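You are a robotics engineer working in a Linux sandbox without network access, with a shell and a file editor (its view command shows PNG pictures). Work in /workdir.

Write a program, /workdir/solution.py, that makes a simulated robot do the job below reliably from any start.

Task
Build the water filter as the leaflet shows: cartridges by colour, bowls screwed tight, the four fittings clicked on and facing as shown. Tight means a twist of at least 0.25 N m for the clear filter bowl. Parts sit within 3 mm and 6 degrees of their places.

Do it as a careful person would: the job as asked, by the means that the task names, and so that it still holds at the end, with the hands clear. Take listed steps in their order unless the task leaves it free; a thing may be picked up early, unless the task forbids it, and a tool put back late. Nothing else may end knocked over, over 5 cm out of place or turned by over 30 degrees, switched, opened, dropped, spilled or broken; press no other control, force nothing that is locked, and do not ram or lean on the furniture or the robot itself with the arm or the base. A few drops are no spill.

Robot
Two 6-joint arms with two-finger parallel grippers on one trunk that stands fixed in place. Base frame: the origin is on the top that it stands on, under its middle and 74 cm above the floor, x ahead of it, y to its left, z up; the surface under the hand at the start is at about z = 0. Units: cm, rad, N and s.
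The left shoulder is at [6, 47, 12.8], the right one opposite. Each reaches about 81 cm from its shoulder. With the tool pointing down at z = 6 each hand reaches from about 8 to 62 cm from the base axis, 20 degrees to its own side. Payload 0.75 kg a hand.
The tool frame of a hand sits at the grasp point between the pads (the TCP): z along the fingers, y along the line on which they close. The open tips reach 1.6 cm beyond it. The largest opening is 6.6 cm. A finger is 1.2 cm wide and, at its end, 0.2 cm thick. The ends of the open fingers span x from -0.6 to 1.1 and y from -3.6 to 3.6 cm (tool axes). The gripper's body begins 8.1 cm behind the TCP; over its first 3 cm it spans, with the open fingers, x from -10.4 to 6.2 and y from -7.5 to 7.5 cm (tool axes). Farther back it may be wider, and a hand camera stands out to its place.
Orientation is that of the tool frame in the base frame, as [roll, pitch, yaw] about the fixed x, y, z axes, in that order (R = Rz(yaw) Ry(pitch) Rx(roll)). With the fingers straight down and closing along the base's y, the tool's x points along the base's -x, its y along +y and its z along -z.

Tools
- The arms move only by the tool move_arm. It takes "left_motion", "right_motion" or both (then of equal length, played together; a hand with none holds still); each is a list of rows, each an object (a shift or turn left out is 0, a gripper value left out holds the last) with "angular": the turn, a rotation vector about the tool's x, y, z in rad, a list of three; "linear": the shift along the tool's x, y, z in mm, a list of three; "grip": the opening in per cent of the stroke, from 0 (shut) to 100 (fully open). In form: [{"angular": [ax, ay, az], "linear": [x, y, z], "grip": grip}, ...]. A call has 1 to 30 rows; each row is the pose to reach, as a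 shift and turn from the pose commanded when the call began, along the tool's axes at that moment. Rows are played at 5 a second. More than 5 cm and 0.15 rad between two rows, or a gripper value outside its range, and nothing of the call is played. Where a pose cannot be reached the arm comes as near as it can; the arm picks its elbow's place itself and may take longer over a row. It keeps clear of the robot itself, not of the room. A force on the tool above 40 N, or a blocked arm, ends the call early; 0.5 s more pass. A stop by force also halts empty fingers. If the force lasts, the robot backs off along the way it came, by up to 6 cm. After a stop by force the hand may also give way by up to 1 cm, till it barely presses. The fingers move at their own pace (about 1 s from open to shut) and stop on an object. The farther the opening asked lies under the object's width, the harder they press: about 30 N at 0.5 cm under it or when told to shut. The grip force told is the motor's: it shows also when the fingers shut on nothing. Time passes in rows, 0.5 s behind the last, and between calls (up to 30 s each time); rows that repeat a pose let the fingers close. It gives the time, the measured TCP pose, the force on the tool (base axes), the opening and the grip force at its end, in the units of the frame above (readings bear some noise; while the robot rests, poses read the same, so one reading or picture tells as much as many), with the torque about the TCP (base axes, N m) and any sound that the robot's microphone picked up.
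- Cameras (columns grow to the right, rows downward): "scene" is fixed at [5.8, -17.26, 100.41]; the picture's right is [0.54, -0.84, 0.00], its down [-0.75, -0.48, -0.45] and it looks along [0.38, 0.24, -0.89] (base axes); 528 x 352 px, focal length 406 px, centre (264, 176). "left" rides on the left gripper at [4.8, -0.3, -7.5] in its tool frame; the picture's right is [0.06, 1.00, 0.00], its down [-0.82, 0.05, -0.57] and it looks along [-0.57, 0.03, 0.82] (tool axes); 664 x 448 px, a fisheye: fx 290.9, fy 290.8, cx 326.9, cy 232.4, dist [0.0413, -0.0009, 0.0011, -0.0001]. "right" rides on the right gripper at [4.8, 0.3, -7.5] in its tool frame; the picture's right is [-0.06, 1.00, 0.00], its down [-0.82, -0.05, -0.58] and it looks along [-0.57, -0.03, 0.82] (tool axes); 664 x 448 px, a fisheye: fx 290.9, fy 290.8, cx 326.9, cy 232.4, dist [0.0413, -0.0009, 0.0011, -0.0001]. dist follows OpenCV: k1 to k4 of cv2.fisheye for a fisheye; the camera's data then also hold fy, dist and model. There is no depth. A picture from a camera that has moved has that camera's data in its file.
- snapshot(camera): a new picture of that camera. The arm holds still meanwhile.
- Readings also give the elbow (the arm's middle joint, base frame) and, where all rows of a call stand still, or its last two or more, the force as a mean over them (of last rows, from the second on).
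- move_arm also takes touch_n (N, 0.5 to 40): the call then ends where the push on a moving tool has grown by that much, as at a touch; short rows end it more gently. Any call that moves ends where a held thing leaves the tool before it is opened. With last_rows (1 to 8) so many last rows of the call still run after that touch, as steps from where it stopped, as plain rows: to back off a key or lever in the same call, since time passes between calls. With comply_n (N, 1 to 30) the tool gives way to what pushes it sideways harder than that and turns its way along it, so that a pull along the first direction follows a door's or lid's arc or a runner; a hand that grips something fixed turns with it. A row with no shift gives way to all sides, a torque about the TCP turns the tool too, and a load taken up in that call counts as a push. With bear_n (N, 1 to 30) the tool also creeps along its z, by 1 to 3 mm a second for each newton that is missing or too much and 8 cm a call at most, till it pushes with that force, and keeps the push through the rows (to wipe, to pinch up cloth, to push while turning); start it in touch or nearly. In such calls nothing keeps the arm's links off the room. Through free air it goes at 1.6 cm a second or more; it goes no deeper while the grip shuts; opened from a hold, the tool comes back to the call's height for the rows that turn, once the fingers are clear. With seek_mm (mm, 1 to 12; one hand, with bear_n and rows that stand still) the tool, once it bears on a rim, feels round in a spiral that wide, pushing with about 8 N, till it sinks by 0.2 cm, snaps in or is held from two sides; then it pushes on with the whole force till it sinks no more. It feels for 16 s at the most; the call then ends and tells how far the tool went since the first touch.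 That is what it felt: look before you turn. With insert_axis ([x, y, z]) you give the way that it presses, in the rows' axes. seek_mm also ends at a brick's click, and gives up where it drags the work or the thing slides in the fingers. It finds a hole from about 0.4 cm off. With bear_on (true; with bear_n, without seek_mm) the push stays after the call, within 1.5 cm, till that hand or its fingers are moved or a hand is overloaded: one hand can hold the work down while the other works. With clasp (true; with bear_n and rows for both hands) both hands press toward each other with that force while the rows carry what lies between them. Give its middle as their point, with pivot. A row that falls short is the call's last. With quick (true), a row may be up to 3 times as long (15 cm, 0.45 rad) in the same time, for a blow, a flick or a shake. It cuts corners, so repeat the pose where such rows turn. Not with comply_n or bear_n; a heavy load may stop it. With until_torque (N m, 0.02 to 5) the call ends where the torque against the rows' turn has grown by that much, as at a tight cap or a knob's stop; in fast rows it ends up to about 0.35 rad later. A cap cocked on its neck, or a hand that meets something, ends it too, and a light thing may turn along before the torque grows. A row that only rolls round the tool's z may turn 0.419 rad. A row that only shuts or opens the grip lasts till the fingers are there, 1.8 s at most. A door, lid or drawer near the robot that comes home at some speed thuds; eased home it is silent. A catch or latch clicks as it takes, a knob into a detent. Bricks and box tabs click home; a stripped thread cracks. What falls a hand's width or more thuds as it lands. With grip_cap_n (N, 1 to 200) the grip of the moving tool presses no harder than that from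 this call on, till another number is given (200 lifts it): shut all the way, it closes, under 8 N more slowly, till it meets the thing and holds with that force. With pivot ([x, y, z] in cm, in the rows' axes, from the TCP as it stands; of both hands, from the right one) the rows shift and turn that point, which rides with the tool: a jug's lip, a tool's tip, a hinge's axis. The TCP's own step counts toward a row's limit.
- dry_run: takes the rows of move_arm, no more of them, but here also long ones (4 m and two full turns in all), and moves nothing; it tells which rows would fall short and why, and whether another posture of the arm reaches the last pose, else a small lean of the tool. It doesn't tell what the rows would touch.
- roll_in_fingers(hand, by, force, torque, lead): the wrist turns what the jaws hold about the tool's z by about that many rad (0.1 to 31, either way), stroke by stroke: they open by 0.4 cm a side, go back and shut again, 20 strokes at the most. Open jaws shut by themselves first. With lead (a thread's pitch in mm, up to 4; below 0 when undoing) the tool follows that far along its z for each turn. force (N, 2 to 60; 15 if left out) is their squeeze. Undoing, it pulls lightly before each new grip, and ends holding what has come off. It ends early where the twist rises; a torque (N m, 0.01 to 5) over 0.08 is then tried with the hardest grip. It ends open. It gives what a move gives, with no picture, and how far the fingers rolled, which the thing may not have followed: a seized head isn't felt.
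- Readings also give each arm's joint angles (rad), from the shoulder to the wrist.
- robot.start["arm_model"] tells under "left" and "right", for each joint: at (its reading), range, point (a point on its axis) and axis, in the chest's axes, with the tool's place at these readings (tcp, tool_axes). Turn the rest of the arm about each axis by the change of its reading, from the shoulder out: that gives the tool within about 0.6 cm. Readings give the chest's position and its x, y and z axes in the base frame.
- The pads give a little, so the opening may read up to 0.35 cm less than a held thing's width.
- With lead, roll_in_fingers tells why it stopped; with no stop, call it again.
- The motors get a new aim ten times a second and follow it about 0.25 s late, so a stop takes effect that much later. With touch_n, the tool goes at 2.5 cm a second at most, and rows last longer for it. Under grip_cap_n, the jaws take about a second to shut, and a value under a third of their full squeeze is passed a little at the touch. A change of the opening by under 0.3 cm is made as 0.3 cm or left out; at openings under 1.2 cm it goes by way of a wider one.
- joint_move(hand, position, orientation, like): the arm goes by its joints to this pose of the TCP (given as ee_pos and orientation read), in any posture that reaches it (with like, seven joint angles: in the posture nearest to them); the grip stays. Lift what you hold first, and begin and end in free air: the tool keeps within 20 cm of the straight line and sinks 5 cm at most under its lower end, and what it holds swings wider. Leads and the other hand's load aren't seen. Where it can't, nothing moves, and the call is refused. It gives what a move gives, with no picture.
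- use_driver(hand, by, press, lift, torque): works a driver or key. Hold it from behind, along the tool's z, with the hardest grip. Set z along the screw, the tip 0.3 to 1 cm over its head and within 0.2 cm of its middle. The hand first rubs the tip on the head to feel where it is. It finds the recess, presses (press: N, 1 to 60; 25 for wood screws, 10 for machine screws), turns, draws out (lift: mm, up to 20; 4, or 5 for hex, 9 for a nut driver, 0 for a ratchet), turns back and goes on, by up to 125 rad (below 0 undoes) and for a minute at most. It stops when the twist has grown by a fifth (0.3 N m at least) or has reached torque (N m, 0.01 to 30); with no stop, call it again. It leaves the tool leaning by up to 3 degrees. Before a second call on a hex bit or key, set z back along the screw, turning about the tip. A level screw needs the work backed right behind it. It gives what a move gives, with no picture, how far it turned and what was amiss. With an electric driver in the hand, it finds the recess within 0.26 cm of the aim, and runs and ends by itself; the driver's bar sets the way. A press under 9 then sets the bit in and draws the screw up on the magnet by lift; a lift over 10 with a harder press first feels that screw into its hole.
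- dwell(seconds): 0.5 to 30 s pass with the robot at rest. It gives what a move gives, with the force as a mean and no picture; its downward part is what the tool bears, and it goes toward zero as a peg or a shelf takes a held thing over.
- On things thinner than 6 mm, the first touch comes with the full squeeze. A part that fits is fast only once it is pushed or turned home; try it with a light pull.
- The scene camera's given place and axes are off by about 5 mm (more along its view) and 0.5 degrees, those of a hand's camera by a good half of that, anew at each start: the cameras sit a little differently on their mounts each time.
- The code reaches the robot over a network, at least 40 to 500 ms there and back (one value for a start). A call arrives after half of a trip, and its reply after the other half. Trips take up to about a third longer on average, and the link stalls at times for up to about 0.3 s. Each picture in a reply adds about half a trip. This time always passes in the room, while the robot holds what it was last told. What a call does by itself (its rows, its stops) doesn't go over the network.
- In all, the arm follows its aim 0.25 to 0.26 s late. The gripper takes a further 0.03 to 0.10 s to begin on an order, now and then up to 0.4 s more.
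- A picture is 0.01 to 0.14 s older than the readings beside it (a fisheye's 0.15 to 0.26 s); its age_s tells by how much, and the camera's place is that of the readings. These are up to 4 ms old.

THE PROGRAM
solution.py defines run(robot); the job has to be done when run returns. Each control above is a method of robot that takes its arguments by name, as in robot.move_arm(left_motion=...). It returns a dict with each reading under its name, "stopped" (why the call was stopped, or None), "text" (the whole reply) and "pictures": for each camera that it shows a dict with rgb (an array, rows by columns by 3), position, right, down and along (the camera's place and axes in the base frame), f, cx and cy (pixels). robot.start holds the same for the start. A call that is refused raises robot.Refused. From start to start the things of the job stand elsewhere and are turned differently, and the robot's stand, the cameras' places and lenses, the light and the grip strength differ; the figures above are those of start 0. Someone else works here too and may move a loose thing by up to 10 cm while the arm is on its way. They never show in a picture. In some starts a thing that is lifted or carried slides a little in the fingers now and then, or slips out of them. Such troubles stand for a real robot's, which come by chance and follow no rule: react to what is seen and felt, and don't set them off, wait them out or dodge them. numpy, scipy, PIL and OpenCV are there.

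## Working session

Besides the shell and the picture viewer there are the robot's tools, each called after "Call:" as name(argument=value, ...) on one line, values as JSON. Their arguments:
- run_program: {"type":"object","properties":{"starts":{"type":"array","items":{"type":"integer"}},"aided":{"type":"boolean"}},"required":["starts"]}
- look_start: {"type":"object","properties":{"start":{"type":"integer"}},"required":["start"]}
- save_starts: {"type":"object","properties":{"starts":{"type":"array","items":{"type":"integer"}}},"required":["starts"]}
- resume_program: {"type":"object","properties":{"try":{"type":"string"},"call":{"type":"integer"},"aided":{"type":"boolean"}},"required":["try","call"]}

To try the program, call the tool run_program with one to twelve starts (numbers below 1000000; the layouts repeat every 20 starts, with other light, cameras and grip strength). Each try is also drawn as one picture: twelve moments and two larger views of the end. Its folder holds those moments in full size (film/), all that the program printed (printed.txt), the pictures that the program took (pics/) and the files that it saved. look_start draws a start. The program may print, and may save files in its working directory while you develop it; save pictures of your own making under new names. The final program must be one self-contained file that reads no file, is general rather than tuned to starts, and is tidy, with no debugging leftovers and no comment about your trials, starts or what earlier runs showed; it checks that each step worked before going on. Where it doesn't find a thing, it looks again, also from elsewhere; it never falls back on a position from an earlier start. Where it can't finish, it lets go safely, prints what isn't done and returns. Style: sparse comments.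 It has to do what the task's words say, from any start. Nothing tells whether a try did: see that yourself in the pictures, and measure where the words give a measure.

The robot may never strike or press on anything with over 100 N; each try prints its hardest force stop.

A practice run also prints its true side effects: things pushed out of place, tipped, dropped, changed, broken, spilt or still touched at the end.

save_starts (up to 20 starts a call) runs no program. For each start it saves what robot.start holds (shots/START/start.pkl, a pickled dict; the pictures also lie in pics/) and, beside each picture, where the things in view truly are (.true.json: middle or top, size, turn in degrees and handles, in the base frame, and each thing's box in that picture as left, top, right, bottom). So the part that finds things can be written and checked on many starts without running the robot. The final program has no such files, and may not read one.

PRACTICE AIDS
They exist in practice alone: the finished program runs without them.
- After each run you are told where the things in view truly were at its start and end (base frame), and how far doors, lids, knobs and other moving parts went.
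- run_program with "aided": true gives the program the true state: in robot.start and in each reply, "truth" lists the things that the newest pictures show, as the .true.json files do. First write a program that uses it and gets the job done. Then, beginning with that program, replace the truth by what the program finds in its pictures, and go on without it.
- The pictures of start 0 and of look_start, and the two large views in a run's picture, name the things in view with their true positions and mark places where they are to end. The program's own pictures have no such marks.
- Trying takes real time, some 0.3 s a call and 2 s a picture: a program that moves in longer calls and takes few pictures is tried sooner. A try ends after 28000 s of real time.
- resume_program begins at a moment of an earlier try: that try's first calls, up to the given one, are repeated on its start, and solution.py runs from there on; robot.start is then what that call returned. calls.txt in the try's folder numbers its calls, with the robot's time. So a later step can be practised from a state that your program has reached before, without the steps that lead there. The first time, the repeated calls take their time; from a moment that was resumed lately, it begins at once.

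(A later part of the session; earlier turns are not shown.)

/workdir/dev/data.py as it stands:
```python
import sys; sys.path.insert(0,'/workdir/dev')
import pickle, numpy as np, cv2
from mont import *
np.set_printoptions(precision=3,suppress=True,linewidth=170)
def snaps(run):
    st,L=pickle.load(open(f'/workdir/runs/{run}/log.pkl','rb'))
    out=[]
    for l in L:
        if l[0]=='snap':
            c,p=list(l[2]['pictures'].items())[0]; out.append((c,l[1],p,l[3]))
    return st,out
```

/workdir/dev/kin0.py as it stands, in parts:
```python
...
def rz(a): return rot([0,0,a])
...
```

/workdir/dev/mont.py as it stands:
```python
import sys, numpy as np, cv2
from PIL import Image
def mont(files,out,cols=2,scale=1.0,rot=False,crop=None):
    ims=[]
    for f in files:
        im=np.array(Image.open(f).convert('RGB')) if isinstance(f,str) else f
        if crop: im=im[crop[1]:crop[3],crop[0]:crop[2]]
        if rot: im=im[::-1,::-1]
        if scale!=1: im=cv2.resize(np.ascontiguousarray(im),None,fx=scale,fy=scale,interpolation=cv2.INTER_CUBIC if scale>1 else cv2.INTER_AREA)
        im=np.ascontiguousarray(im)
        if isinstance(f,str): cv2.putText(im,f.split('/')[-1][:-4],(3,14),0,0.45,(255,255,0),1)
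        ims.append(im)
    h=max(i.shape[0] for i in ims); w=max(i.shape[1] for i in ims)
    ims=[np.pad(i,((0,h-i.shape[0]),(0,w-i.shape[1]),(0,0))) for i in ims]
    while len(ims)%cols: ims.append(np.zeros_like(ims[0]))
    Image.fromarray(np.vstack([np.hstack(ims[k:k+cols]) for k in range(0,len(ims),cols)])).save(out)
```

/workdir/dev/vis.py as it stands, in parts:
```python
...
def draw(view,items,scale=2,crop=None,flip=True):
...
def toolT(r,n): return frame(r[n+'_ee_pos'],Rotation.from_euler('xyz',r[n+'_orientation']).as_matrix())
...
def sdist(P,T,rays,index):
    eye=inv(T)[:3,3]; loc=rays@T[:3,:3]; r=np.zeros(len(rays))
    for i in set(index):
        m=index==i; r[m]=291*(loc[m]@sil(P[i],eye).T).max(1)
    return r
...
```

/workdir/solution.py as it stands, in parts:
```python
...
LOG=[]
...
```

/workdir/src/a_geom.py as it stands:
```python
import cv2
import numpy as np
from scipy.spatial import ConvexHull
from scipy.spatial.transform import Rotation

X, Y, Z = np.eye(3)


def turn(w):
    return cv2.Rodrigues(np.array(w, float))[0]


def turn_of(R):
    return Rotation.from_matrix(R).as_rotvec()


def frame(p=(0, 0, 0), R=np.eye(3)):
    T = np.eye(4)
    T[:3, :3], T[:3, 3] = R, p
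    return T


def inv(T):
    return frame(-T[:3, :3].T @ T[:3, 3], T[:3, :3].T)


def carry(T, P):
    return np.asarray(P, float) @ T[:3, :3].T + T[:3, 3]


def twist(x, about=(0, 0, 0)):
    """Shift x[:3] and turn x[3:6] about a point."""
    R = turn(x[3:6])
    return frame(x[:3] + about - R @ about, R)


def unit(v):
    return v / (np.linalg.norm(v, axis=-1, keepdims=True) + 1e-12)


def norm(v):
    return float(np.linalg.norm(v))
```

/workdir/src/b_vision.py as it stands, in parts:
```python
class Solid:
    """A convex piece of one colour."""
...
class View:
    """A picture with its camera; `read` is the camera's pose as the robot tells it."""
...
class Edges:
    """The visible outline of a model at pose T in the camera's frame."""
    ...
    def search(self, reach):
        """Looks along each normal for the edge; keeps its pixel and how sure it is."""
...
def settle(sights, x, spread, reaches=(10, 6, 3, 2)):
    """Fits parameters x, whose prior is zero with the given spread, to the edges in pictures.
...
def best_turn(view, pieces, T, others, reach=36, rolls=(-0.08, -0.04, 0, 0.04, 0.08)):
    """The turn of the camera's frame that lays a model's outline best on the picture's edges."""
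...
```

View /workdir/v/a.png

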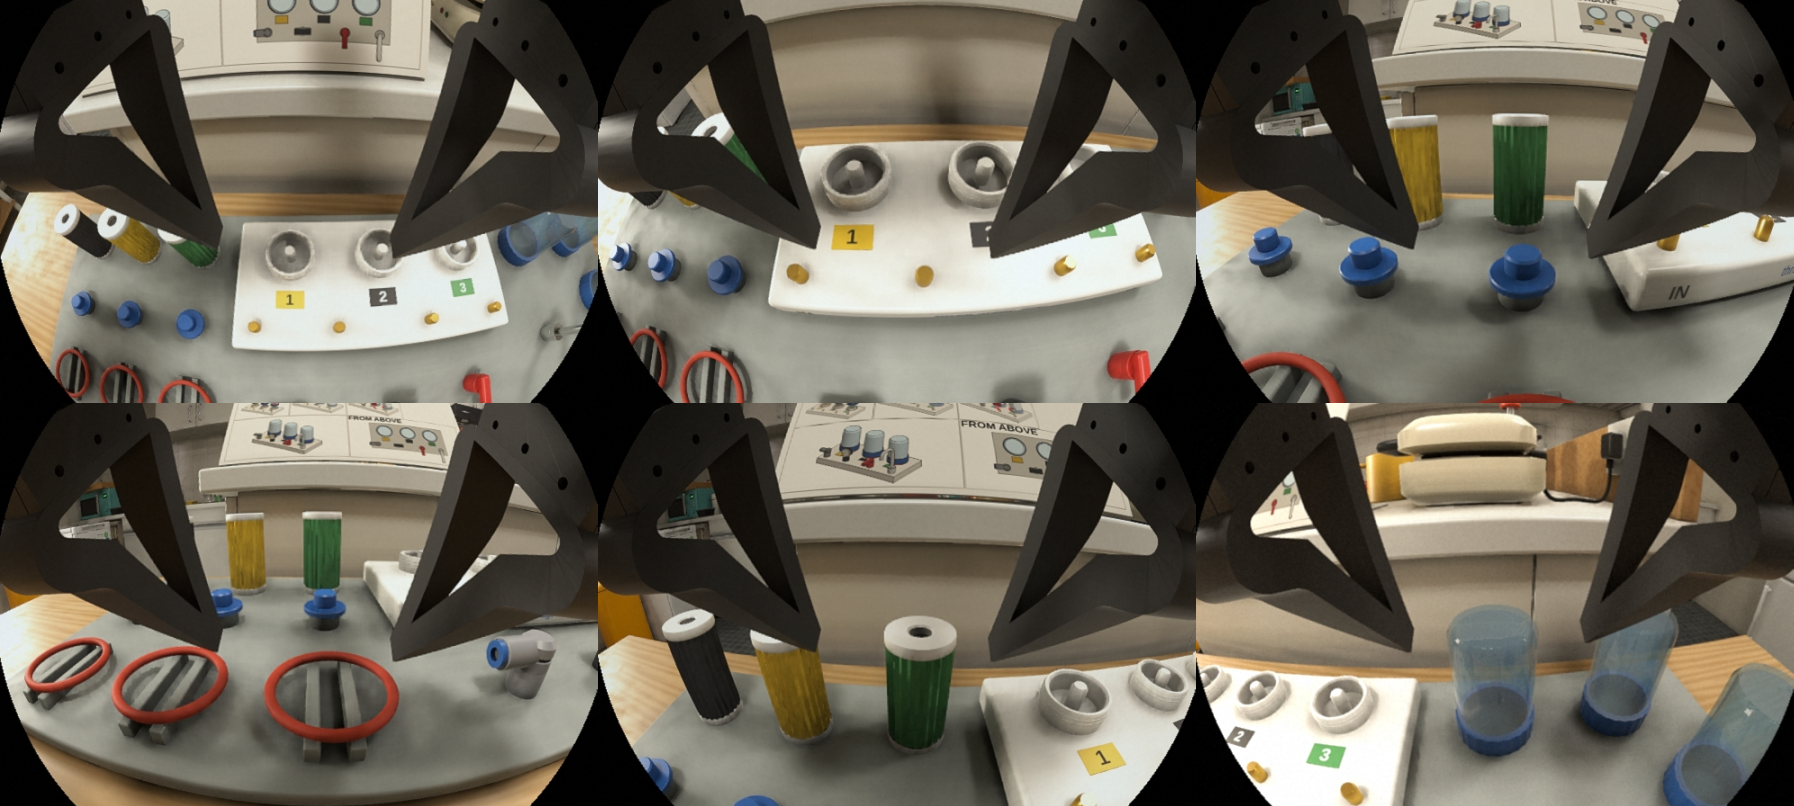

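```bash
cd /workdir && cat > /tmp/r1.py <<'E'
import sys,json; sys.path.insert(0,'/workdir/dev')
from data import *
from kin0 import *
st,L=pickle.load(open('runs/004_start0/log.pkl','rb'))
print(st['arm_model']['left'])
print(st['arm_model']['right']['point'][:2])
for s in range(20):
    t=json.load(open(f'shots/{s}/pics/000_scene.true.json'))['things'][0]
    S=pickle.load(open(f'shots/{s}/start.pkl','rb'))
    bx,by,_=t['centre']; a=np.radians(t['yaw']+90)
    so=[np.array([bx,by])+rz(a)[:2,:2]@[2.4,y] for y in (8.6,0,-8.6)]
    print(s,bx,by,t['yaw']+90,t['foot_top_z'],'L',np.array([np.hypot(*(p-[6,47])) for p in so]).round(1),'R',np.array([np.hypot(*(p-[6,-47])) for p in so]).round(1),S['chest position'],S['arm_model']['left']['point'][0])
ids=[l for l in L if l[0]=='id']
for l in ids[18:30]:
    r=l[2]; print(l[5],l[6],np.array(r['left_ee_pos'])-l[3],r['left_wrist_force'],r['left_torque'],r['clock'])
print(ids[27][2]['text'])
print(ids[27][2].keys())
E
python3 /tmp/r1.py
```

```text
{'at': [0.69953, 0.09512, 0.0, 1.44094, -0.00035, 1.61652, 0.69743], 'range': [[-3.05433, 3.05433], [-1.81514, 1.22173], [0.0, 0.0], [0.03491, 3.10669], [-3.05433, 3.05433], [-1.8326, 2.19911], [-3.05433, 3.05433]], 'point': [[6.0, 47.0, -4.8], [6.0, 47.0, 0.0], [6.0, 47.0, 0.0], [12.72, 41.35, 29.3], [28.01, 28.48, 30.0], [35.66, 22.05, 30.34], [35.57, 22.12, 19.87]], 'axis': [[0.0, 0.0, -1.0], [0.6438, 0.7652, 0.0], [0.0, 0.0, 0.0], [0.6438, 0.7652, 0.0], [-0.7647, 0.6434, -0.0347], [0.6438, 0.7652, 0.0004], [0.0082, -0.0075, 0.9999]], 'slides': [False, False, False, False, False, False, False], 'tcp': [35.5, 22.2, 10.37], 'tool_axes': [[-1.0, 0.0011, 0.0074], [0.0012, 1.0, 0.0074], [-0.0074, 0.0075, -0.9999]]}
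[[6.0, -47.0, -4.8], [6.0, -47.0, 0.0]]
0 40.4 -2.5 1.0 [1.0, 5.5] L [54.9 61.6 68.8] R [64.6 57.8 51.5] [0.0, -0.01, 12.82] [6.0, 47.0, -4.8]
1 34.7 -2.5 -3.0 [1.0, 5.5] L [51.8 58.6 65.8] R [61.6 54.2 47.1] [0.02, -0.0, 12.8] [6.0, 47.0, -4.8]
2 39.8 -0.6 2.0 [1.0, 5.5] L [52.9 59.7 66.9] R [65.7 58.9 52.6] [-0.02, 0.0, 12.81] [6.0, 47.0, -4.8]
3 34.3 -3.6 0.0 [1.0, 5.5] L [52.  59.2 66.7] R [60.4 53.2 46.4] [0.01, -0.01, 12.8] [6.0, 47.0, -4.8]
4 39.9 0.3 -2.0 [1.0, 5.5] L [52.9 59.2 66.1] R [66.7 59.6 52.8] [-0.01, -0.01, 12.82] [6.0, 47.0, -4.8]
5 35.9 -3.4 1.0 [1.0, 5.5] L [52.7 59.8 67.3] R [61.3 54.3 47.8] [-0.0, -0.02, 12.79] [6.0, 47.0, -4.8]
6 39.8 -0.4 -1.0 [1.0, 5.5] L [53.2 59.7 66.6] R [66.1 59.  52.3] [0.0, 0.01, 12.79] [6.0, 47.0, -4.8]
7 34.7 -3.4 2.0 [1.0, 5.5] L [51.9 59.2 66.8] R [60.7 53.6 47.1] [-0.01, 0.02, 12.81] [6.0, 47.0, -4.8]
8 35.0 -4.5 2.0 [1.0, 5.5] L [52.9 60.2 67.9] R [59.9 52.9 46.5] [0.01, -0.02, 12.81] [6.0, 47.0, -4.8]
9 31.4 0.5 1.0 [1.0, 5.5] L [46.9 54.1 61.7] R [62.6 55.1 47.9] [0.0, 0.0, 12.79] [6.0, 47.0, -4.8]
10 39.5 1.4 -1.0 [1.0, 5.5] L [51.7 58.1 65. ] R [67.4 60.2 53.5] [0.01, -0.0, 12.78] [6.0, 47.0, -4.8]
11 39.4 -2.5 2.0 [1.0, 5.5] L [54.1 61.  68.3] R [63.9 57.2 51. ] [-0.01, 0.0, 12.81] [6.0, 47.0, -4.8]
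12 35.9 -3.9 2.0 [1.0, 5.5] L [53.  60.2 67.8] R [60.9 53.9 47.5] [-0.0, -0.01, 12.78] [6.0, 47.0, -4.8]
13 31.6 1.0 0.0 [1.0, 5.5] L [46.7 53.9 61.4] R [63.1 55.6 48.3] [0.0, 0.01, 12.79] [6.0, 47.0, -4.8]
14 39.2 -2.4 -3.0 [1.0, 5.5] L [54.5 61.  67.9] R [64.1 57.  50.2] [-0.0, -0.01, 12.79] [6.0, 47.0, -4.8]
15 35.2 -3.8 3.0 [1.0, 5.5] L [52.4 59.7 67.4] R [60.5 53.6 47.3] [0.02, -0.02, 12.79] [6.0, 47.0, -4.8]
16 33.8 -3.0 0.0 [1.0, 5.5] L [51.2 58.4 65.9] R [60.7 53.4 46.5] [-0.01, 0.01, 12.8] [6.0, 47.0, -4.8]
17 34.5 -5.0 2.0 [1.0, 5.5] L [53.  60.4 68.1] R [59.2 52.2 45.8] [0.0, -0.02, 12.8] [6.0, 47.0, -4.8]
18 34.7 -2.8 2.0 [1.0, 5.5] L [51.4 58.6 66.2] R [61.2 54.1 47.5] [0.02, 0.0, 12.8] [6.0, 47.0, -4.8]
19 41.3 -2.3 -1.0 [1.0, 5.5] L [55.6 62.1 69. ] R [65.3 58.4 52.1] [-0.0, 0.01, 12.81] [6.0, 47.0, -4.8]
1 2 [ 0.298 -0.007 -0.121] [5.9, -5.5, 3.5] [0.27, 0.18, -0.03] 172.1
1 2 [0.019 0.104 0.235] [-9.6, 11.5, -4.2] [-0.2, -0.26, -0.01] 173.6
1 2 [-0.134 -0.055 -1.095] [10.3, -10.3, 2.0] [0.28, 0.18, -0.02] 175.1
1 2 [ 0.096  0.091 -1.259] [10.5, -10.5, 1.9] [0.28, 0.17, -0.07] 176.6
1 2 [ 0.059 -0.12  -1.232] [10.5, -11.3, -0.3] [-0.08, -0.18, -0.03] 178.1
1 2 [ 0.287  0.123 -1.301] [10.6, -10.8, 2.1] [0.31, 0.18, -0.04] 179.6
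1 2 [ 0.011  0.097 -0.482] [-4.9, 6.4, -4.0] [-0.23, -0.15, -0.03] 181.1
1 10 [ 0.011  0.057 -0.432] [-2.7, 2.9, -1.6] [-0.13, -0.04, 0.0] 184.2
1 10 [ 0.021  0.037 -0.412] [-1.6, 1.4, -1.2] [-0.14, -0.03, 0.05] 187.3
1 10 [ 0.021  0.027 -0.392] [-1.1, 0.5, -0.3] [-0.08, -0.01, 0.03] 190.4
1 2 [0.023 0.267 0.397] [0.3, -0.3, 4.6] [0.32, 0.13, -0.02] 194.8
1 2 [-0.116  0.072  0.506] [0.8, -3.0, 3.9] [0.34, 0.14, -0.01] 196.4
clock: 190.4
left_ee_pos: [38.44, 9.57, 13.98]
left_orientation: [-3.033, 0.014, -3.025]
left_wrist_force: [-1.1, 0.5, -0.3]
left_mean force: [-1.46, 1.76, -1.05]
left_torque: [-0.08, -0.01, 0.03]
left_opening: 6.55
left_gripper_force: 0.1
left_joint angles: [0.836, 0.428, 0.0, 1.271, 0.052, 1.347, 0.942]
left_elbow: [18.01, 33.8, 37.6]
right_ee_pos: [27.71, -32.19, 24.96]
right_orientation: [3.131, 0.001, 3.141]
right_wrist_force: [0.2, -0.5, 0.9]
right_mean force: [0.01, -0.27, 0.03]
right_torque: [0.04, 0.01, -0.05]
right_opening: 6.6
right_gripper_force: 0.0
right_joint angles: [0.593, -0.321, 0.0, 1.833, 0.007, 1.623, 0.593]
right_elbow: [2.82, -49.1, 43.21]
left joints allow a turn about the tool's z of: [4.014, -2.094]
chest position: [0.0, -0.01, 12.82]
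chest axes: [[1.0, 0.0, 0.0], [0.0, 1.0, 0.0], [0.0, 0.0, 1.0]]
dict_keys(['stopped', 'text', 'clock', 'left_ee_pos', 'left_orientation', 'left_wrist_force', 'left_mean force', 'left_torque', 'left_opening', 'left_gripper_force', 'left_joint angles', 'left_elbow', 'right_ee_pos', 'right_orientation', 'right_wrist_force', 'right_mean force', 'right_torque', 'right_opening', 'right_gripper_force', 'right_joint angles', 'right_elbow', "left joints allow a turn about the tool's z of", 'chest position', 'chest axes', 'pictures'])
```

```bash
cd /workdir && cat > /tmp/f1.py <<'E'
import sys; sys.path.insert(0,'/workdir/dev')
from vis import *
st,S=snaps('004_start0')
print({k:v for k,v in S[24][2].items() if k!='rgb'})
ims=[]
for i in [28,25,27]:
    v=View(S[i][2]); r=S[i][3]; print(r['left_opening'], (inv(toolT(r,'left'))@v.read).round(4))
    ims.append(cv2.resize(np.ascontiguousarray((255*(v.rgb[::-1,::-1]/255)**0.6).astype(np.uint8))[100:320,100:560],None,fx=2.6,fy=2.6,interpolation=cv2.INTER_CUBIC))
mont(ims,'v/a.png',cols=1)
E
python3 /tmp/f1.py
```

```text
{'position': array([29.32, 21.62, 28.78]), 'right': array([-0.057,  0.998,  0.017]), 'down': array([0.826, 0.038, 0.562]), 'along': array([ 0.561,  0.046, -0.827]), 'f': 290.9, 'cx': 326.9, 'cy': 232.4, 'fy': 290.8, 'dist': array([ 0.041, -0.001,  0.001, -0.   ]), 'model': 'fisheye', 'age_s': 0.184}
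6.55 [[ 0.06  -0.817 -0.573  4.712]
 [ 0.998  0.049  0.035 -0.268]
 [-0.001 -0.574  0.819 -7.462]
 [ 0.     0.     0.     1.   ]]
3.29 [[ 0.062 -0.817 -0.573  4.734]
 [ 0.998  0.049  0.037 -0.282]
 [-0.002 -0.574  0.819 -7.499]
 [ 0.     0.     0.     1.   ]]
0.0 [[ 0.06  -0.818 -0.573  4.699]
 [ 0.998  0.048  0.036 -0.248]
 [-0.002 -0.574  0.819 -7.447]
 [ 0.     0.     0.     1.   ]]
```

View /workdir/v/a.png

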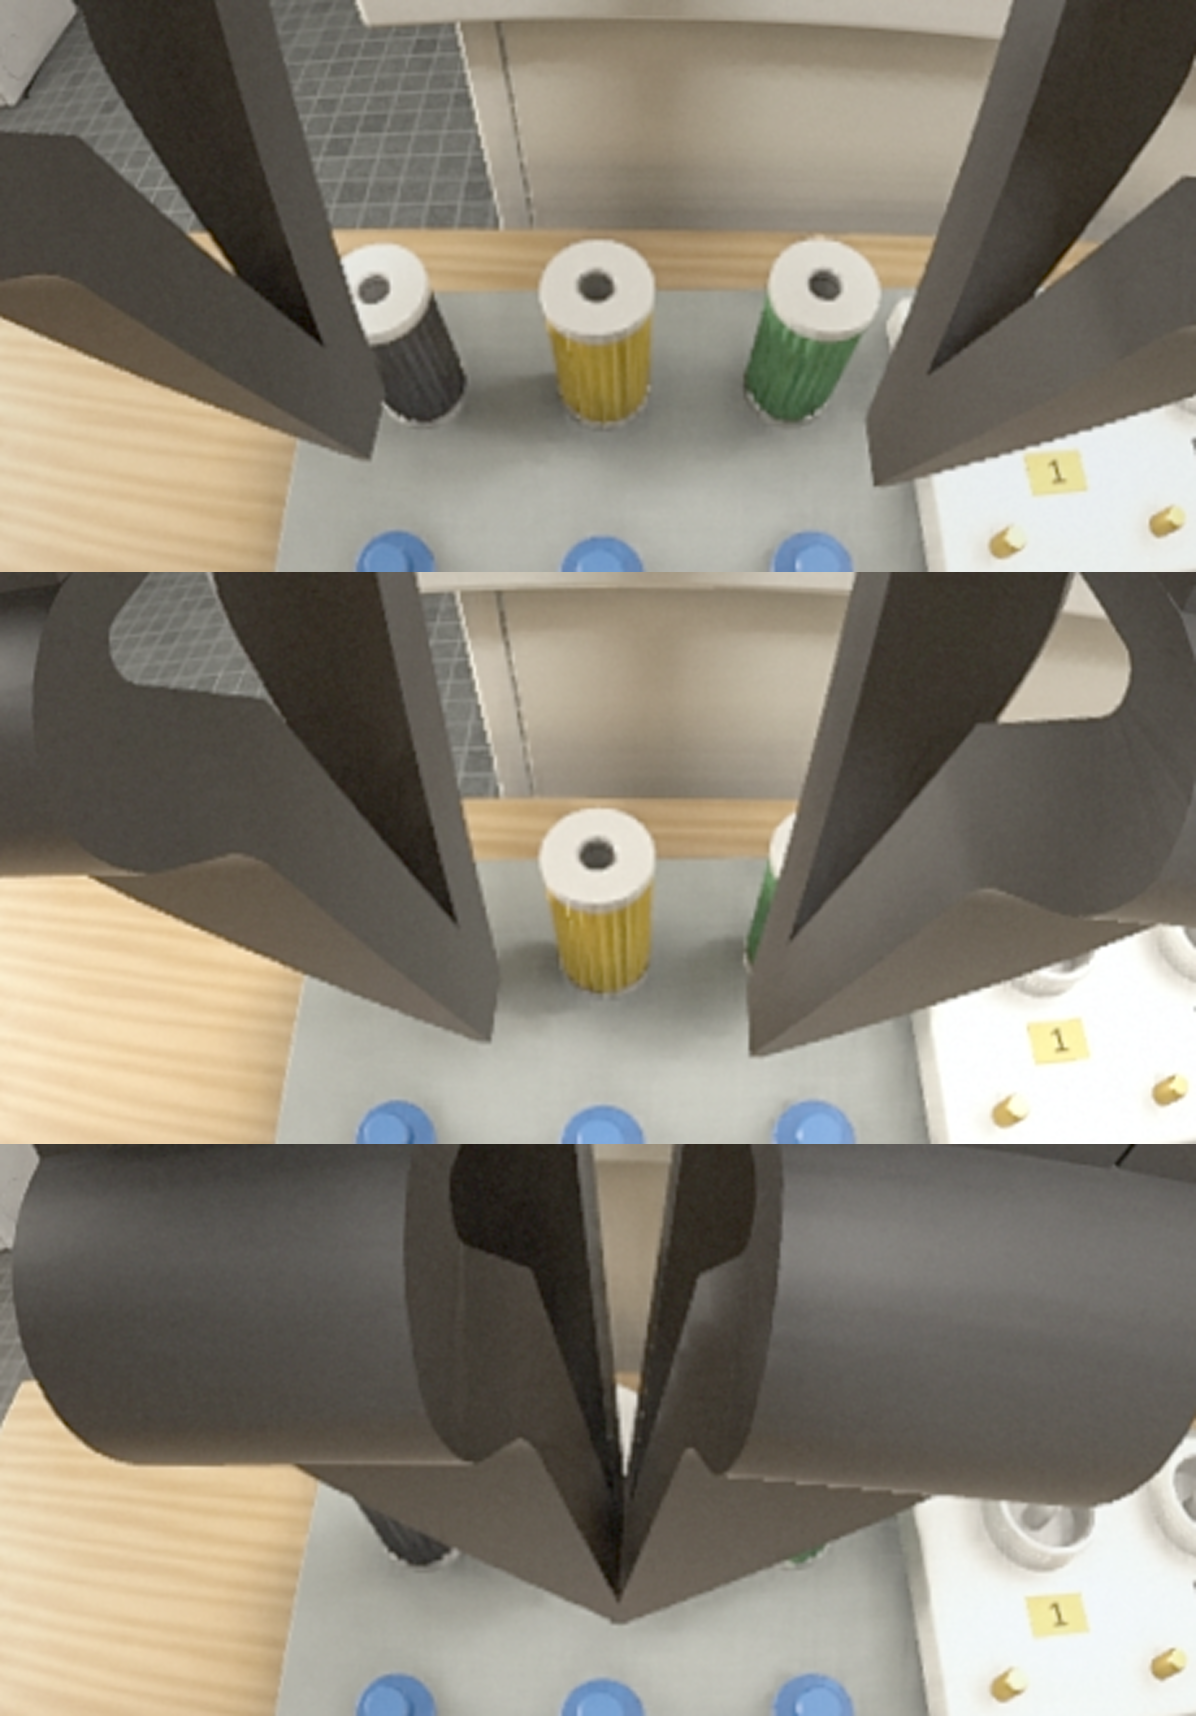

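```bash
cd /workdir && cat > /tmp/f2.py <<'E'
import sys; sys.path.insert(0,'/workdir/dev')
from vis import *
st,S=snaps('004_start0')
def tip(D):
    return np.array([[D['x1'],D['y1'],D['z1']],[D['x1']-0.03,D['y1']+0.15,D['z1']-0.05],[D['x2'],D['y2'],D['z2']],[D['x3'],D['y3'],-2.5],[D['x4'],D['y4'],-2.5],[D['x3'],0.1,-2.5],[D['x4']+0.3,1.2,-2.5]])
BACK=np.array([[2.9,0.1,-2.2],[2.9,1.9,-2.2],[-1.6,0.25,-2.2],[3.5,0.1,-5.5],[-2.8,0.55,-5.4],[3.5,2.5,-5.5],[2.2,2.5,-8],[-2.8,0.55,-8],[-2.8,2.5,-8],[2.2,0.5,-8]])
def fingers(D,op):
    return [Solid((P+[0,op/2,0])*[1,s,1],c) for s in (1,-1) for P,c in ((tip(D),'dark'),(BACK,None))]
D=dict(x1=1.19,y1=-0.11,z1=1.4,x2=0.42,y2=-0.12,z2=1.32,x3=2.42,y3=1.0,x4=-1.26,y4=0.38)
items=[]
for s in range(20):
    r=pickle.load(open(f'shots/{s}/start.pkl','rb'))
    for n in ('left','right'):
        v=View(r['pictures'][n]); items.append([v,inv(v.read)@toolT(r,n),r[n+'_opening'],len(items)])
g=len(items)
for i in [28,24,25,26]:
    items.append([View(S[i][2]),items[0][1],S[i][3]['left_opening'],0])
M=np.zeros((g,6)); spread=np.r_[[0.25]*3,[0.005]*3]
for j in range(g):
    v,T,op,_=items[j]; P=fingers(D,op)
    w=best_turn(v,P,T,[],reach=24,rolls=(0,))
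    x0=np.r_[np.cross(w,carry(T,[0.8,0,1])),0,0,0]
    M[j],C,e=settle([(v,P,lambda x:twist(x)@T,lambda x:[])],x0,spread,reaches=(14,10,6,4))
free=list(D); nf=len(free)
for reach in (5,4,3,2,2):
    Js=[];rs=[];ws=[];E=[]
    for v,T,op,j in items:
        P=fingers(D,op); Tj=twist(M[j])@T
        e=Edges(v,P,Tj); e.search(reach); E.append(e); rays=v.ray(e.found); r=sdist(P,Tj,rays,e.index); e.r=r
        J=np.zeros((len(r),nf+6*g))
        for k,n in enumerate(free): J[:,k]=(sdist(fingers({**D,n:D[n]+1e-3},op),Tj,rays,e.index)-r)/1e-3
        for k in range(6): J[:,nf+6*j+k]=(sdist(P,twist(M[j]+1e-4*np.eye(6)[k])@T,rays,e.index)-r)/1e-4
        Js.append(J);rs.append(r);ws.append(e.sure)
    J=np.vstack(Js);r=np.concatenate(rs);w0=np.concatenate(ws); s=np.zeros(J.shape[1])
    pr=np.r_[np.full(nf,1.),np.tile(1/spread**2,g)]; x=np.r_[np.zeros(nf),M.ravel()]
    for width in np.geomspace(reach,0.6,5):
        w=w0/(1+((r+J@s)/width)**2)**2
        H=J.T@(J*w[:,None])+np.diag(pr); s=-np.linalg.solve(H,J.T@(w*r)+pr*x)
    for k,n in enumerate(free): D[n]+=s[k]
    M+=s[nf:].reshape(g,6)
    print(np.median(np.abs(r[w0>.3])),{k:round(float(v),3) for k,v in D.items()})
print(M.mean(0),M.std(0)); print(M[::2].mean(0),M[1::2].mean(0)); print(M[:4])
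print([round(float(np.mean((np.abs(e.r)<1)&(e.sure>.3))),2) for e in E])
mont([draw(items[i][0],[E[i]],1.5,(60,40,600,330)) for i in (0,3,9,14,41,43)],'v/a.png',cols=2)
E
python3 /tmp/f2.py
```

```text
0.4376296926092609 {'x1': 0.932, 'y1': 0.037, 'z1': 1.588, 'x2': -0.049, 'y2': -0.005, 'z2': 1.465, 'x3': 1.804, 'y3': 1.986, 'x4': -1.452, 'y4': 0.373}
0.13796419388899156 {'x1': 0.951, 'y1': 0.033, 'z1': 1.564, 'x2': -0.041, 'y2': -0.006, 'z2': 1.469, 'x3': 1.708, 'y3': 2.049, 'x4': -1.456, 'y4': 0.379}
0.07974826670814314 {'x1': 0.946, 'y1': 0.033, 'z1': 1.559, 'x2': -0.045, 'y2': -0.007, 'z2': 1.466, 'x3': 1.7, 'y3': 2.056, 'x4': -1.464, 'y4': 0.381}
0.0804853309190749 {'x1': 0.943, 'y1': 0.031, 'z1': 1.553, 'x2': -0.05, 'y2': -0.007, 'z2': 1.465, 'x3': 1.691, 'y3': 2.068, 'x4': -1.47, 'y4': 0.381}
0.08045728957620456 {'x1': 0.945, 'y1': 0.03, 'z1': 1.552, 'x2': -0.049, 'y2': -0.007, 'z2': 1.465, 'x3': 1.692, 'y3': 2.073, 'x4': -1.47, 'y4': 0.381}
[-0.045  0.001 -0.001  0.     0.    -0.   ] [0.158 0.194 0.339 0.001 0.002 0.004]
[-0.059  0.017  0.028 -0.    -0.001  0.   ] [-0.032 -0.015 -0.029  0.     0.001 -0.001]
[[-0.025 -0.222 -0.146  0.001 -0.002 -0.004]
 [ 0.071  0.138 -0.091  0.     0.004  0.003]
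 [ 0.04   0.307 -0.014 -0.002  0.001 -0.   ]
 [-0.105  0.38   0.948  0.    -0.    -0.004]]
[0.98, 0.94, 0.87, 0.99, 0.91, 0.96, 1.0, 0.97, 0.96, 0.96, 0.99, 0.98, 0.97, 0.98, 0.66, 0.65, 0.97, 0.95, 0.99, 1.0, 1.0, 0.98, 0.94, 0.99, 0.96, 0.96, 0.98, 0.92, 0.95, 0.97, 0.73, 0.9, 0.91, 0.97, 1.0, 0.91, 0.97, 0.94, 0.92, 0.98, 0.94, 0.82, 0.9, 0.88]
```

View /workdir/v/a.png

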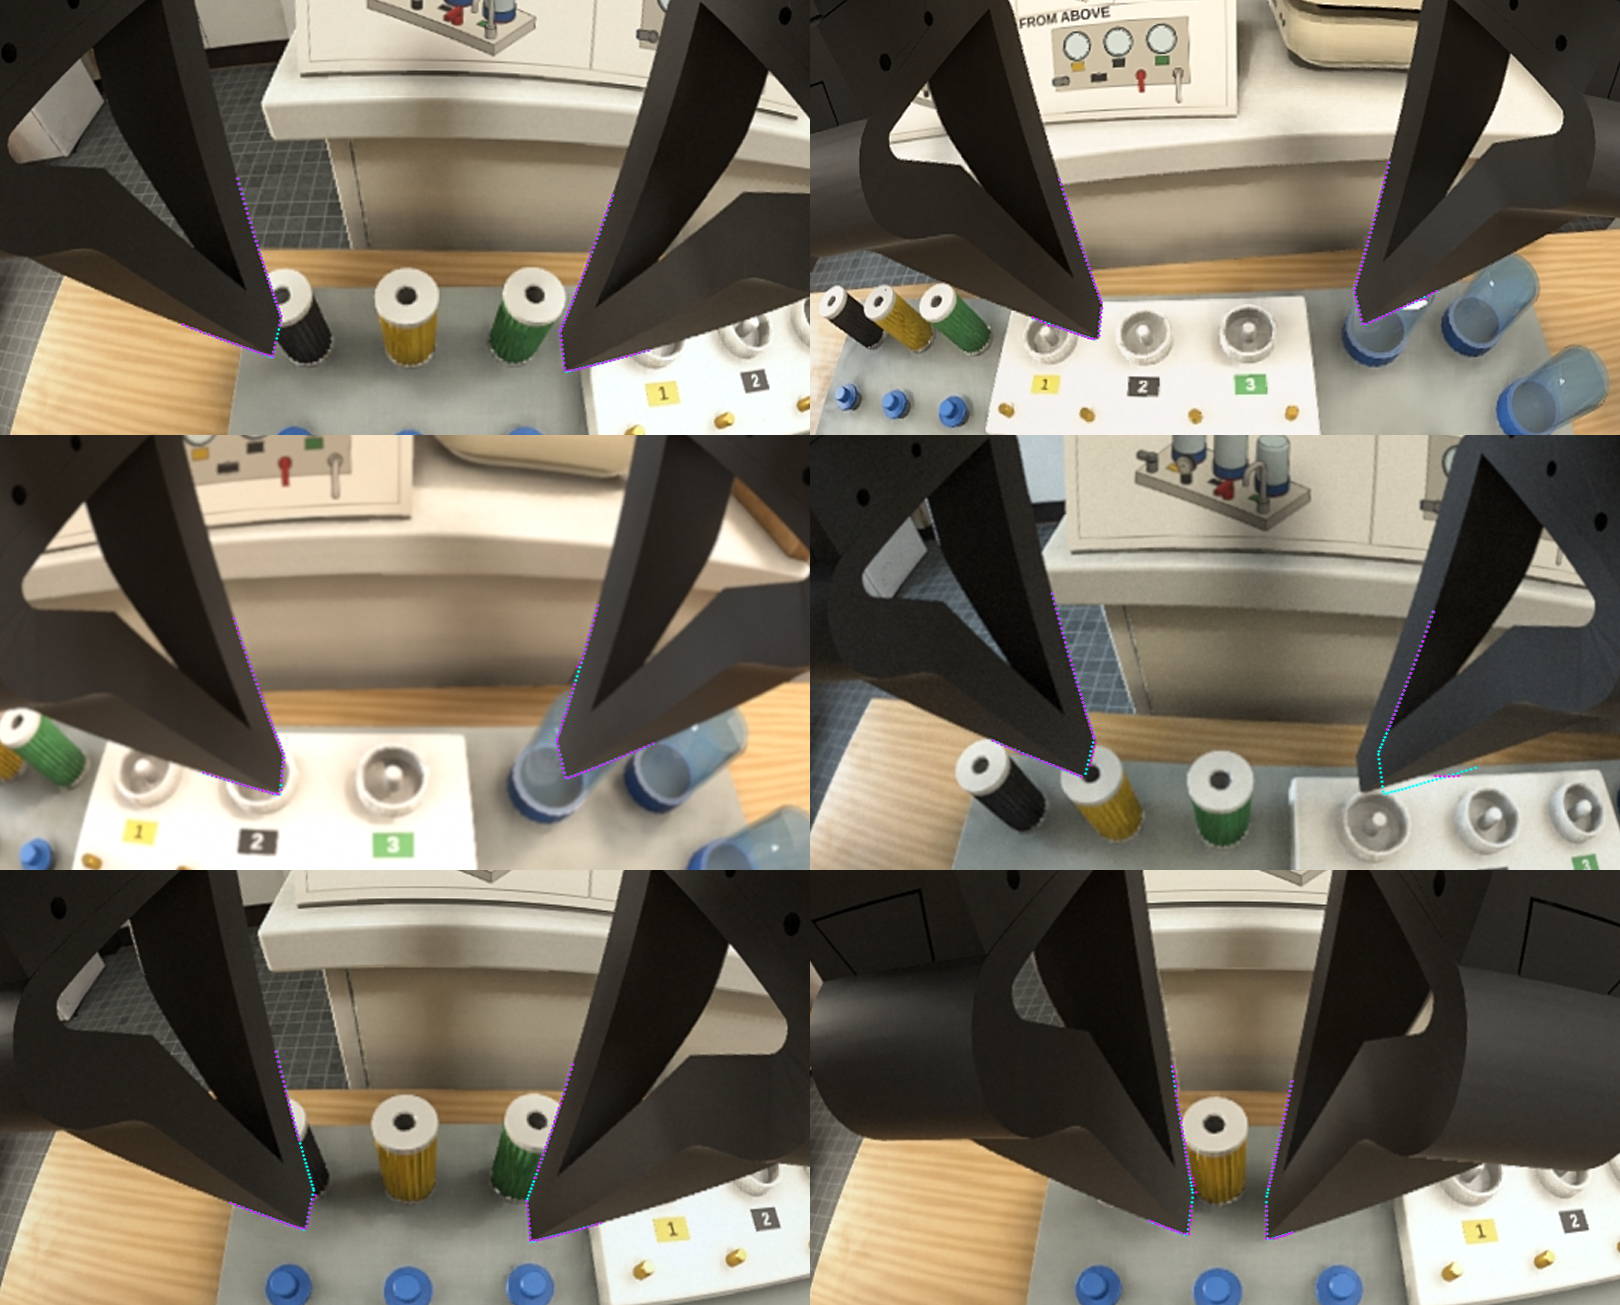

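```bash
cd /workdir && cat > dev/build.py <<'E'
"""build.py [dev script]: joins src/*.py (and a dev script) into solution.py"""
import sys, glob
parts=[open(f).read().strip('\n') for f in sorted(glob.glob('/workdir/src/*.py'))]
for f in sys.argv[1:]: parts.append(open(f).read().strip('\n'))
open('/workdir/solution.py','w').write('\n\n\n'.join(parts)+'\n')
compile(open('/workdir/solution.py').read(),'solution.py','exec')
E
cat > src/d_chain.py <<'E'
JOINTS = [0, 1, 3, 4, 5, 6]
LEVER = np.array([1, 1, 1, 20, 20, 20])


class Chain:
    """The geometry of one arm."""

    def __init__(self, start, side):
        model = start['arm_model'][side]
        chest = frame(start['chest position'], Rotation.from_matrix(np.transpose(start['chest axes'])).as_matrix())
        self.at, self.range = np.array(model['at'])[JOINTS], np.array(model['range'])[JOINTS]
        self.point = carry(chest, np.array(model['point'])[JOINTS])
        self.axis = unit(np.array(model['axis'])[JOINTS] @ chest[:3, :3].T)
        self.tool = chest @ frame(model['tcp'], Rotation.from_matrix(np.transpose(model['tool_axes'])).as_matrix())
        self.shoulder = self.point[1]

    def links(self, q):
        R, t, points, axes = np.eye(3), np.zeros(3), [], []
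        for axis, point, angle in zip(self.axis, self.point, q - self.at):
            points.append(R @ point + t)
            axes.append(R @ axis)
            R = R @ turn(axis * angle)
            t = points[-1] - R @ point
        return frame(t, R) @ self.tool, np.array(points), np.array(axes)

    def pose(self, q):
        return self.links(q)[0]

    def jacobian(self, q):
        T, points, axes = self.links(q)
        return T, np.vstack([np.cross(axes, T[:3, 3] - points).T, axes.T])

    def solve(self, goal, q):
        """The joint angles near q that come closest to a pose, and by how much they miss it."""
        for _ in range(60):
            T, J = self.jacobian(q)
            miss, J = LEVER * gap(T, goal), LEVER[:, None] * J
            if norm(miss) < 1e-3:
                break
            step = np.linalg.solve(J.T @ J + 0.2 * np.eye(6), J.T @ miss)
            q = np.clip(q + step * min(1, 0.4 / np.abs(step).max()), *self.range.T)
        return q, norm(miss)

    def load(self, q):
        """About what the arm's weight asks of the shoulder and the elbow, in N m."""
        T, p, axes = self.links(q)
        middles = np.array([0.25 * p[1] + 0.75 * p[2], (p[2] + p[4]) / 2, 0.55 * p[4] + 0.45 * T[:3, 3]])
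        return np.array([np.sum(np.cross(middles[k - 1:] - p[k], -0.077 * Z) @ axes[k]) for k in (1, 2)])
E
cat >> src/a_geom.py <<'E'


def gap(T, goal):
    """The shift and turn from one pose to another, in the axes they are given in."""
    return np.r_[goal[:3, 3] - T[:3, 3], turn_of(goal[:3, :3] @ T[:3, :3].T)]


def upright(p, yaw=0.0):
    return frame(p, turn(Z * yaw))


def pointing(heading, lean):
    """The tool's axes with the fingers down, leaning toward a heading with the camera beneath."""
    return turn(Z * heading) @ turn(-Y * lean) @ np.diag([-1.0, 1, -1])
E
cat > dev/x_hyst.py <<'E'
import pickle
def run(robot):
    st=robot.start; C=Chain(st,'left'); LOG=[]
    def read(r):
        T=frame(r['left_ee_pos'],Rotation.from_euler('xyz',r['left_orientation']).as_matrix())
        return C.solve(T,np.array(r['left_joint angles'])[JOINTS])[0]
    S={'aim':read(st)}
    def send(aims,tag):
        T0=inv(C.pose(S['aim'])); rows=[]
        for a in aims:
            D=T0@C.pose(a); rows.append(dict(linear=list(10*D[:3,3]),angular=list(turn_of(D[:3,:3]))))
        r=robot.move_arm(left_motion=rows); S['aim']=aims[-1]
        if r['stopped'] or 'reach' in r['text']: print(r['text'][:300])
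        LOG.append((tag,aims[-1],len(aims),read(r),r['left_joint angles'],r['left_wrist_force'],r['left_torque'],r['clock']))
    robot.move_arm(right_motion=[dict(linear=[0,-20*k,0]) for k in range(1,10)])
    for j,(p,h,t) in enumerate([((30,28,16),0,0),((41,7,14),-30,0),((42,-10,12),-58,42)]):
        q0,e=C.solve(frame(p,pointing(np.radians(h),np.radians(t))),S['aim']); print(q0.round(2),e)
        send([S['aim']+(q0-S['aim'])*k/20 for k in range(1,21)],(j,'go'))
        amp=np.array([1,4,2.5,1.5,2,1.5])*1e-3
        for k in list(range(1,11))+list(range(9,-11,-1))+list(range(-9,1)):
            send([q0+amp*k],(j,'all'))
        for k in range(3): send([S['aim']]*5,(j,'hold'))
        for k in list(range(1,6))+list(range(4,-6,-1))+list(range(-4,1)):
            send([q0+amp*k*3]*3,(j,'big'))
    pickle.dump(LOG,open('log.pkl','wb'))
E
python3 dev/build.py dev/x_hyst.py
```

```text
(no output)
```

Call:
run_program(starts=[0], aided=true)

```text
start 0: the program ran to its end; ended at 259 s after 193 calls; force stops 0; side effects: none; picture: runs/005_start0/film.png
truly, at the start (base frame, cm): water filter base middle [40.4, -2.5, 3.3], turned -89.0 degrees; red seal ring middle [26.7, 30.7, 2.0], turned -89.0 degrees; yellow filter cartridge middle [43.3, 23.6, 4.9], turned -89.0 degrees; blue end plug middle [35.2, 30.9, 2.3], turned -89.0 degrees; red seal ring middle [26.8, 23.2, 2.0], turned -89.0 degrees; black filter cartridge middle [43.2, 31.1, 4.9], turned -89.0 degrees; blue end plug middle [35.3, 23.4, 2.3], turned -89.0 degrees; red seal ring middle [27.0, 15.7, 2.0], turned -89.0 degrees; green filter cartridge middle [43.5, 16.1, 4.9], turned -89.0 degrees; blue end plug middle [35.5, 15.9, 2.3], turned -89.0 degrees; clear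 filter bowl middle [43.8, -22.4, 5.8], turned -89.0 degrees; clear filter bowl middle [44.1, -32.4, 5.8], turned -89.0 degrees; clear filter bowl middle [35.1, -36.1, 5.8], turned -89.0 degrees; grey inlet elbow middle [27.2, 6.0, 2.6], turned -89.0 degrees; filter gauge middle [27.4, -3.8, 3.7], turned -89.0 degrees; red filter lever middle [27.7, -12.3, 2.5], turned -89.0 degrees
truly, at the end (base frame, cm): water filter base middle [40.4, -2.5, 3.3], turned -89.0 degrees; red seal ring middle [26.7, 30.7, 2.0], turned -89.0 degrees; yellow filter cartridge middle [43.3, 23.6, 4.9], turned -89.0 degrees; blue end plug middle [35.2, 30.9, 2.3], turned -89.0 degrees; red seal ring middle [26.8, 23.2, 2.0], turned -89.0 degrees; black filter cartridge middle [43.2, 31.1, 4.9], turned -89.0 degrees; blue end plug middle [35.3, 23.4, 2.3], turned -89.0 degrees; red seal ring middle [27.0, 15.7, 2.0], turned -89.0 degrees; green filter cartridge middle [43.5, 16.1, 4.9], turned -89.0 degrees; blue end plug middle [35.5, 15.9, 2.3], turned -89.0 degrees; clear filter bowl middle [43.8, -22.4, 5.8], turned -89.0 degrees; clear filter bowl middle [44.1, -32.4, 5.8], turned -89.0 degrees; clear filter bowl middle [35.1, -36.1, 5.8], turned -89.0 degrees; grey inlet elbow middle [27.2, 6.0, 2.6], turned -89.0 degrees; filter gauge middle [27.4, -3.8, 3.7], turned -89.0 degrees; red filter lever middle [27.7, -12.3, 2.5], turned -89.0 degrees
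[ 0.67 -0.15  1.97  0.    1.32  0.67] 0.00015133036188168234
[0.85 0.66 0.87 0.   1.61 0.33] 9.776008795347661e-05
[ 1.01  0.73  0.99  0.01  0.69 -0.01] 6.236395849856384e-06
```

```bash
cd /workdir && cat > dev/plot.py <<'E'
import numpy as np, cv2
def plot(series,w=300,h=240,title=''):
    im=np.full((h,w,3),255,np.uint8)
    A=np.vstack([np.c_[x,y] for x,y in series]); lo,hi=A.min(0),A.max(0); hi=np.maximum(hi,lo+1e-6)
    cols=[(200,0,0),(0,0,220),(0,150,0),(150,0,150),(0,150,150),(120,120,0)]
    for (x,y),c in zip(series,cols*5):
        P=np.c_[35+(x-lo[0])/(hi[0]-lo[0])*(w-45),h-20-(y-lo[1])/(hi[1]-lo[1])*(h-40)].astype(np.int32)
        cv2.polylines(im,[P],False,c,1,cv2.LINE_AA)
        for p in P: cv2.circle(im,tuple(p),2,c,-1)
        cv2.circle(im,tuple(P[0]),5,c,1)
    for t,p in ((f'{lo[1]:.3g}',(0,h-20)),(f'{hi[1]:.3g}',(0,22)),(f'{lo[0]:.3g}',(30,h-4)),(f'{hi[0]:.3g}',(w-40,h-4)),(title,(80,12))): cv2.putText(im,t,p,0,0.4,(0,0,0),1)
    return im
E
cat > /tmp/h1.py <<'E'
import sys; sys.path.insert(0,'/workdir/dev')
from data import *
from plot import *
L=pickle.load(open('runs/005_start0/log.pkl','rb'))
ims=[]
for j in range(3):
    q0=[l for l in L if l[0]==(j,'go')][0][1]
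    for k in range(6):
        ser=[]
        for tags in (('go','all','hold'),('big',)):
            M=[l for l in L if l[0][0]==j and l[0][1] in tags]
            a=np.array([l[1][k] for l in M]); q=np.array([l[3][k] for l in M])
            ser.append((1e3*(a-q0[k]),1e3*(q-a)))
        ims.append(plot(ser,title=f'pose {j} joint {k} lag vs aim'))
mont(ims,'v/a.png',cols=6)
E
python3 /tmp/h1.py
```

```text
(no output)
```

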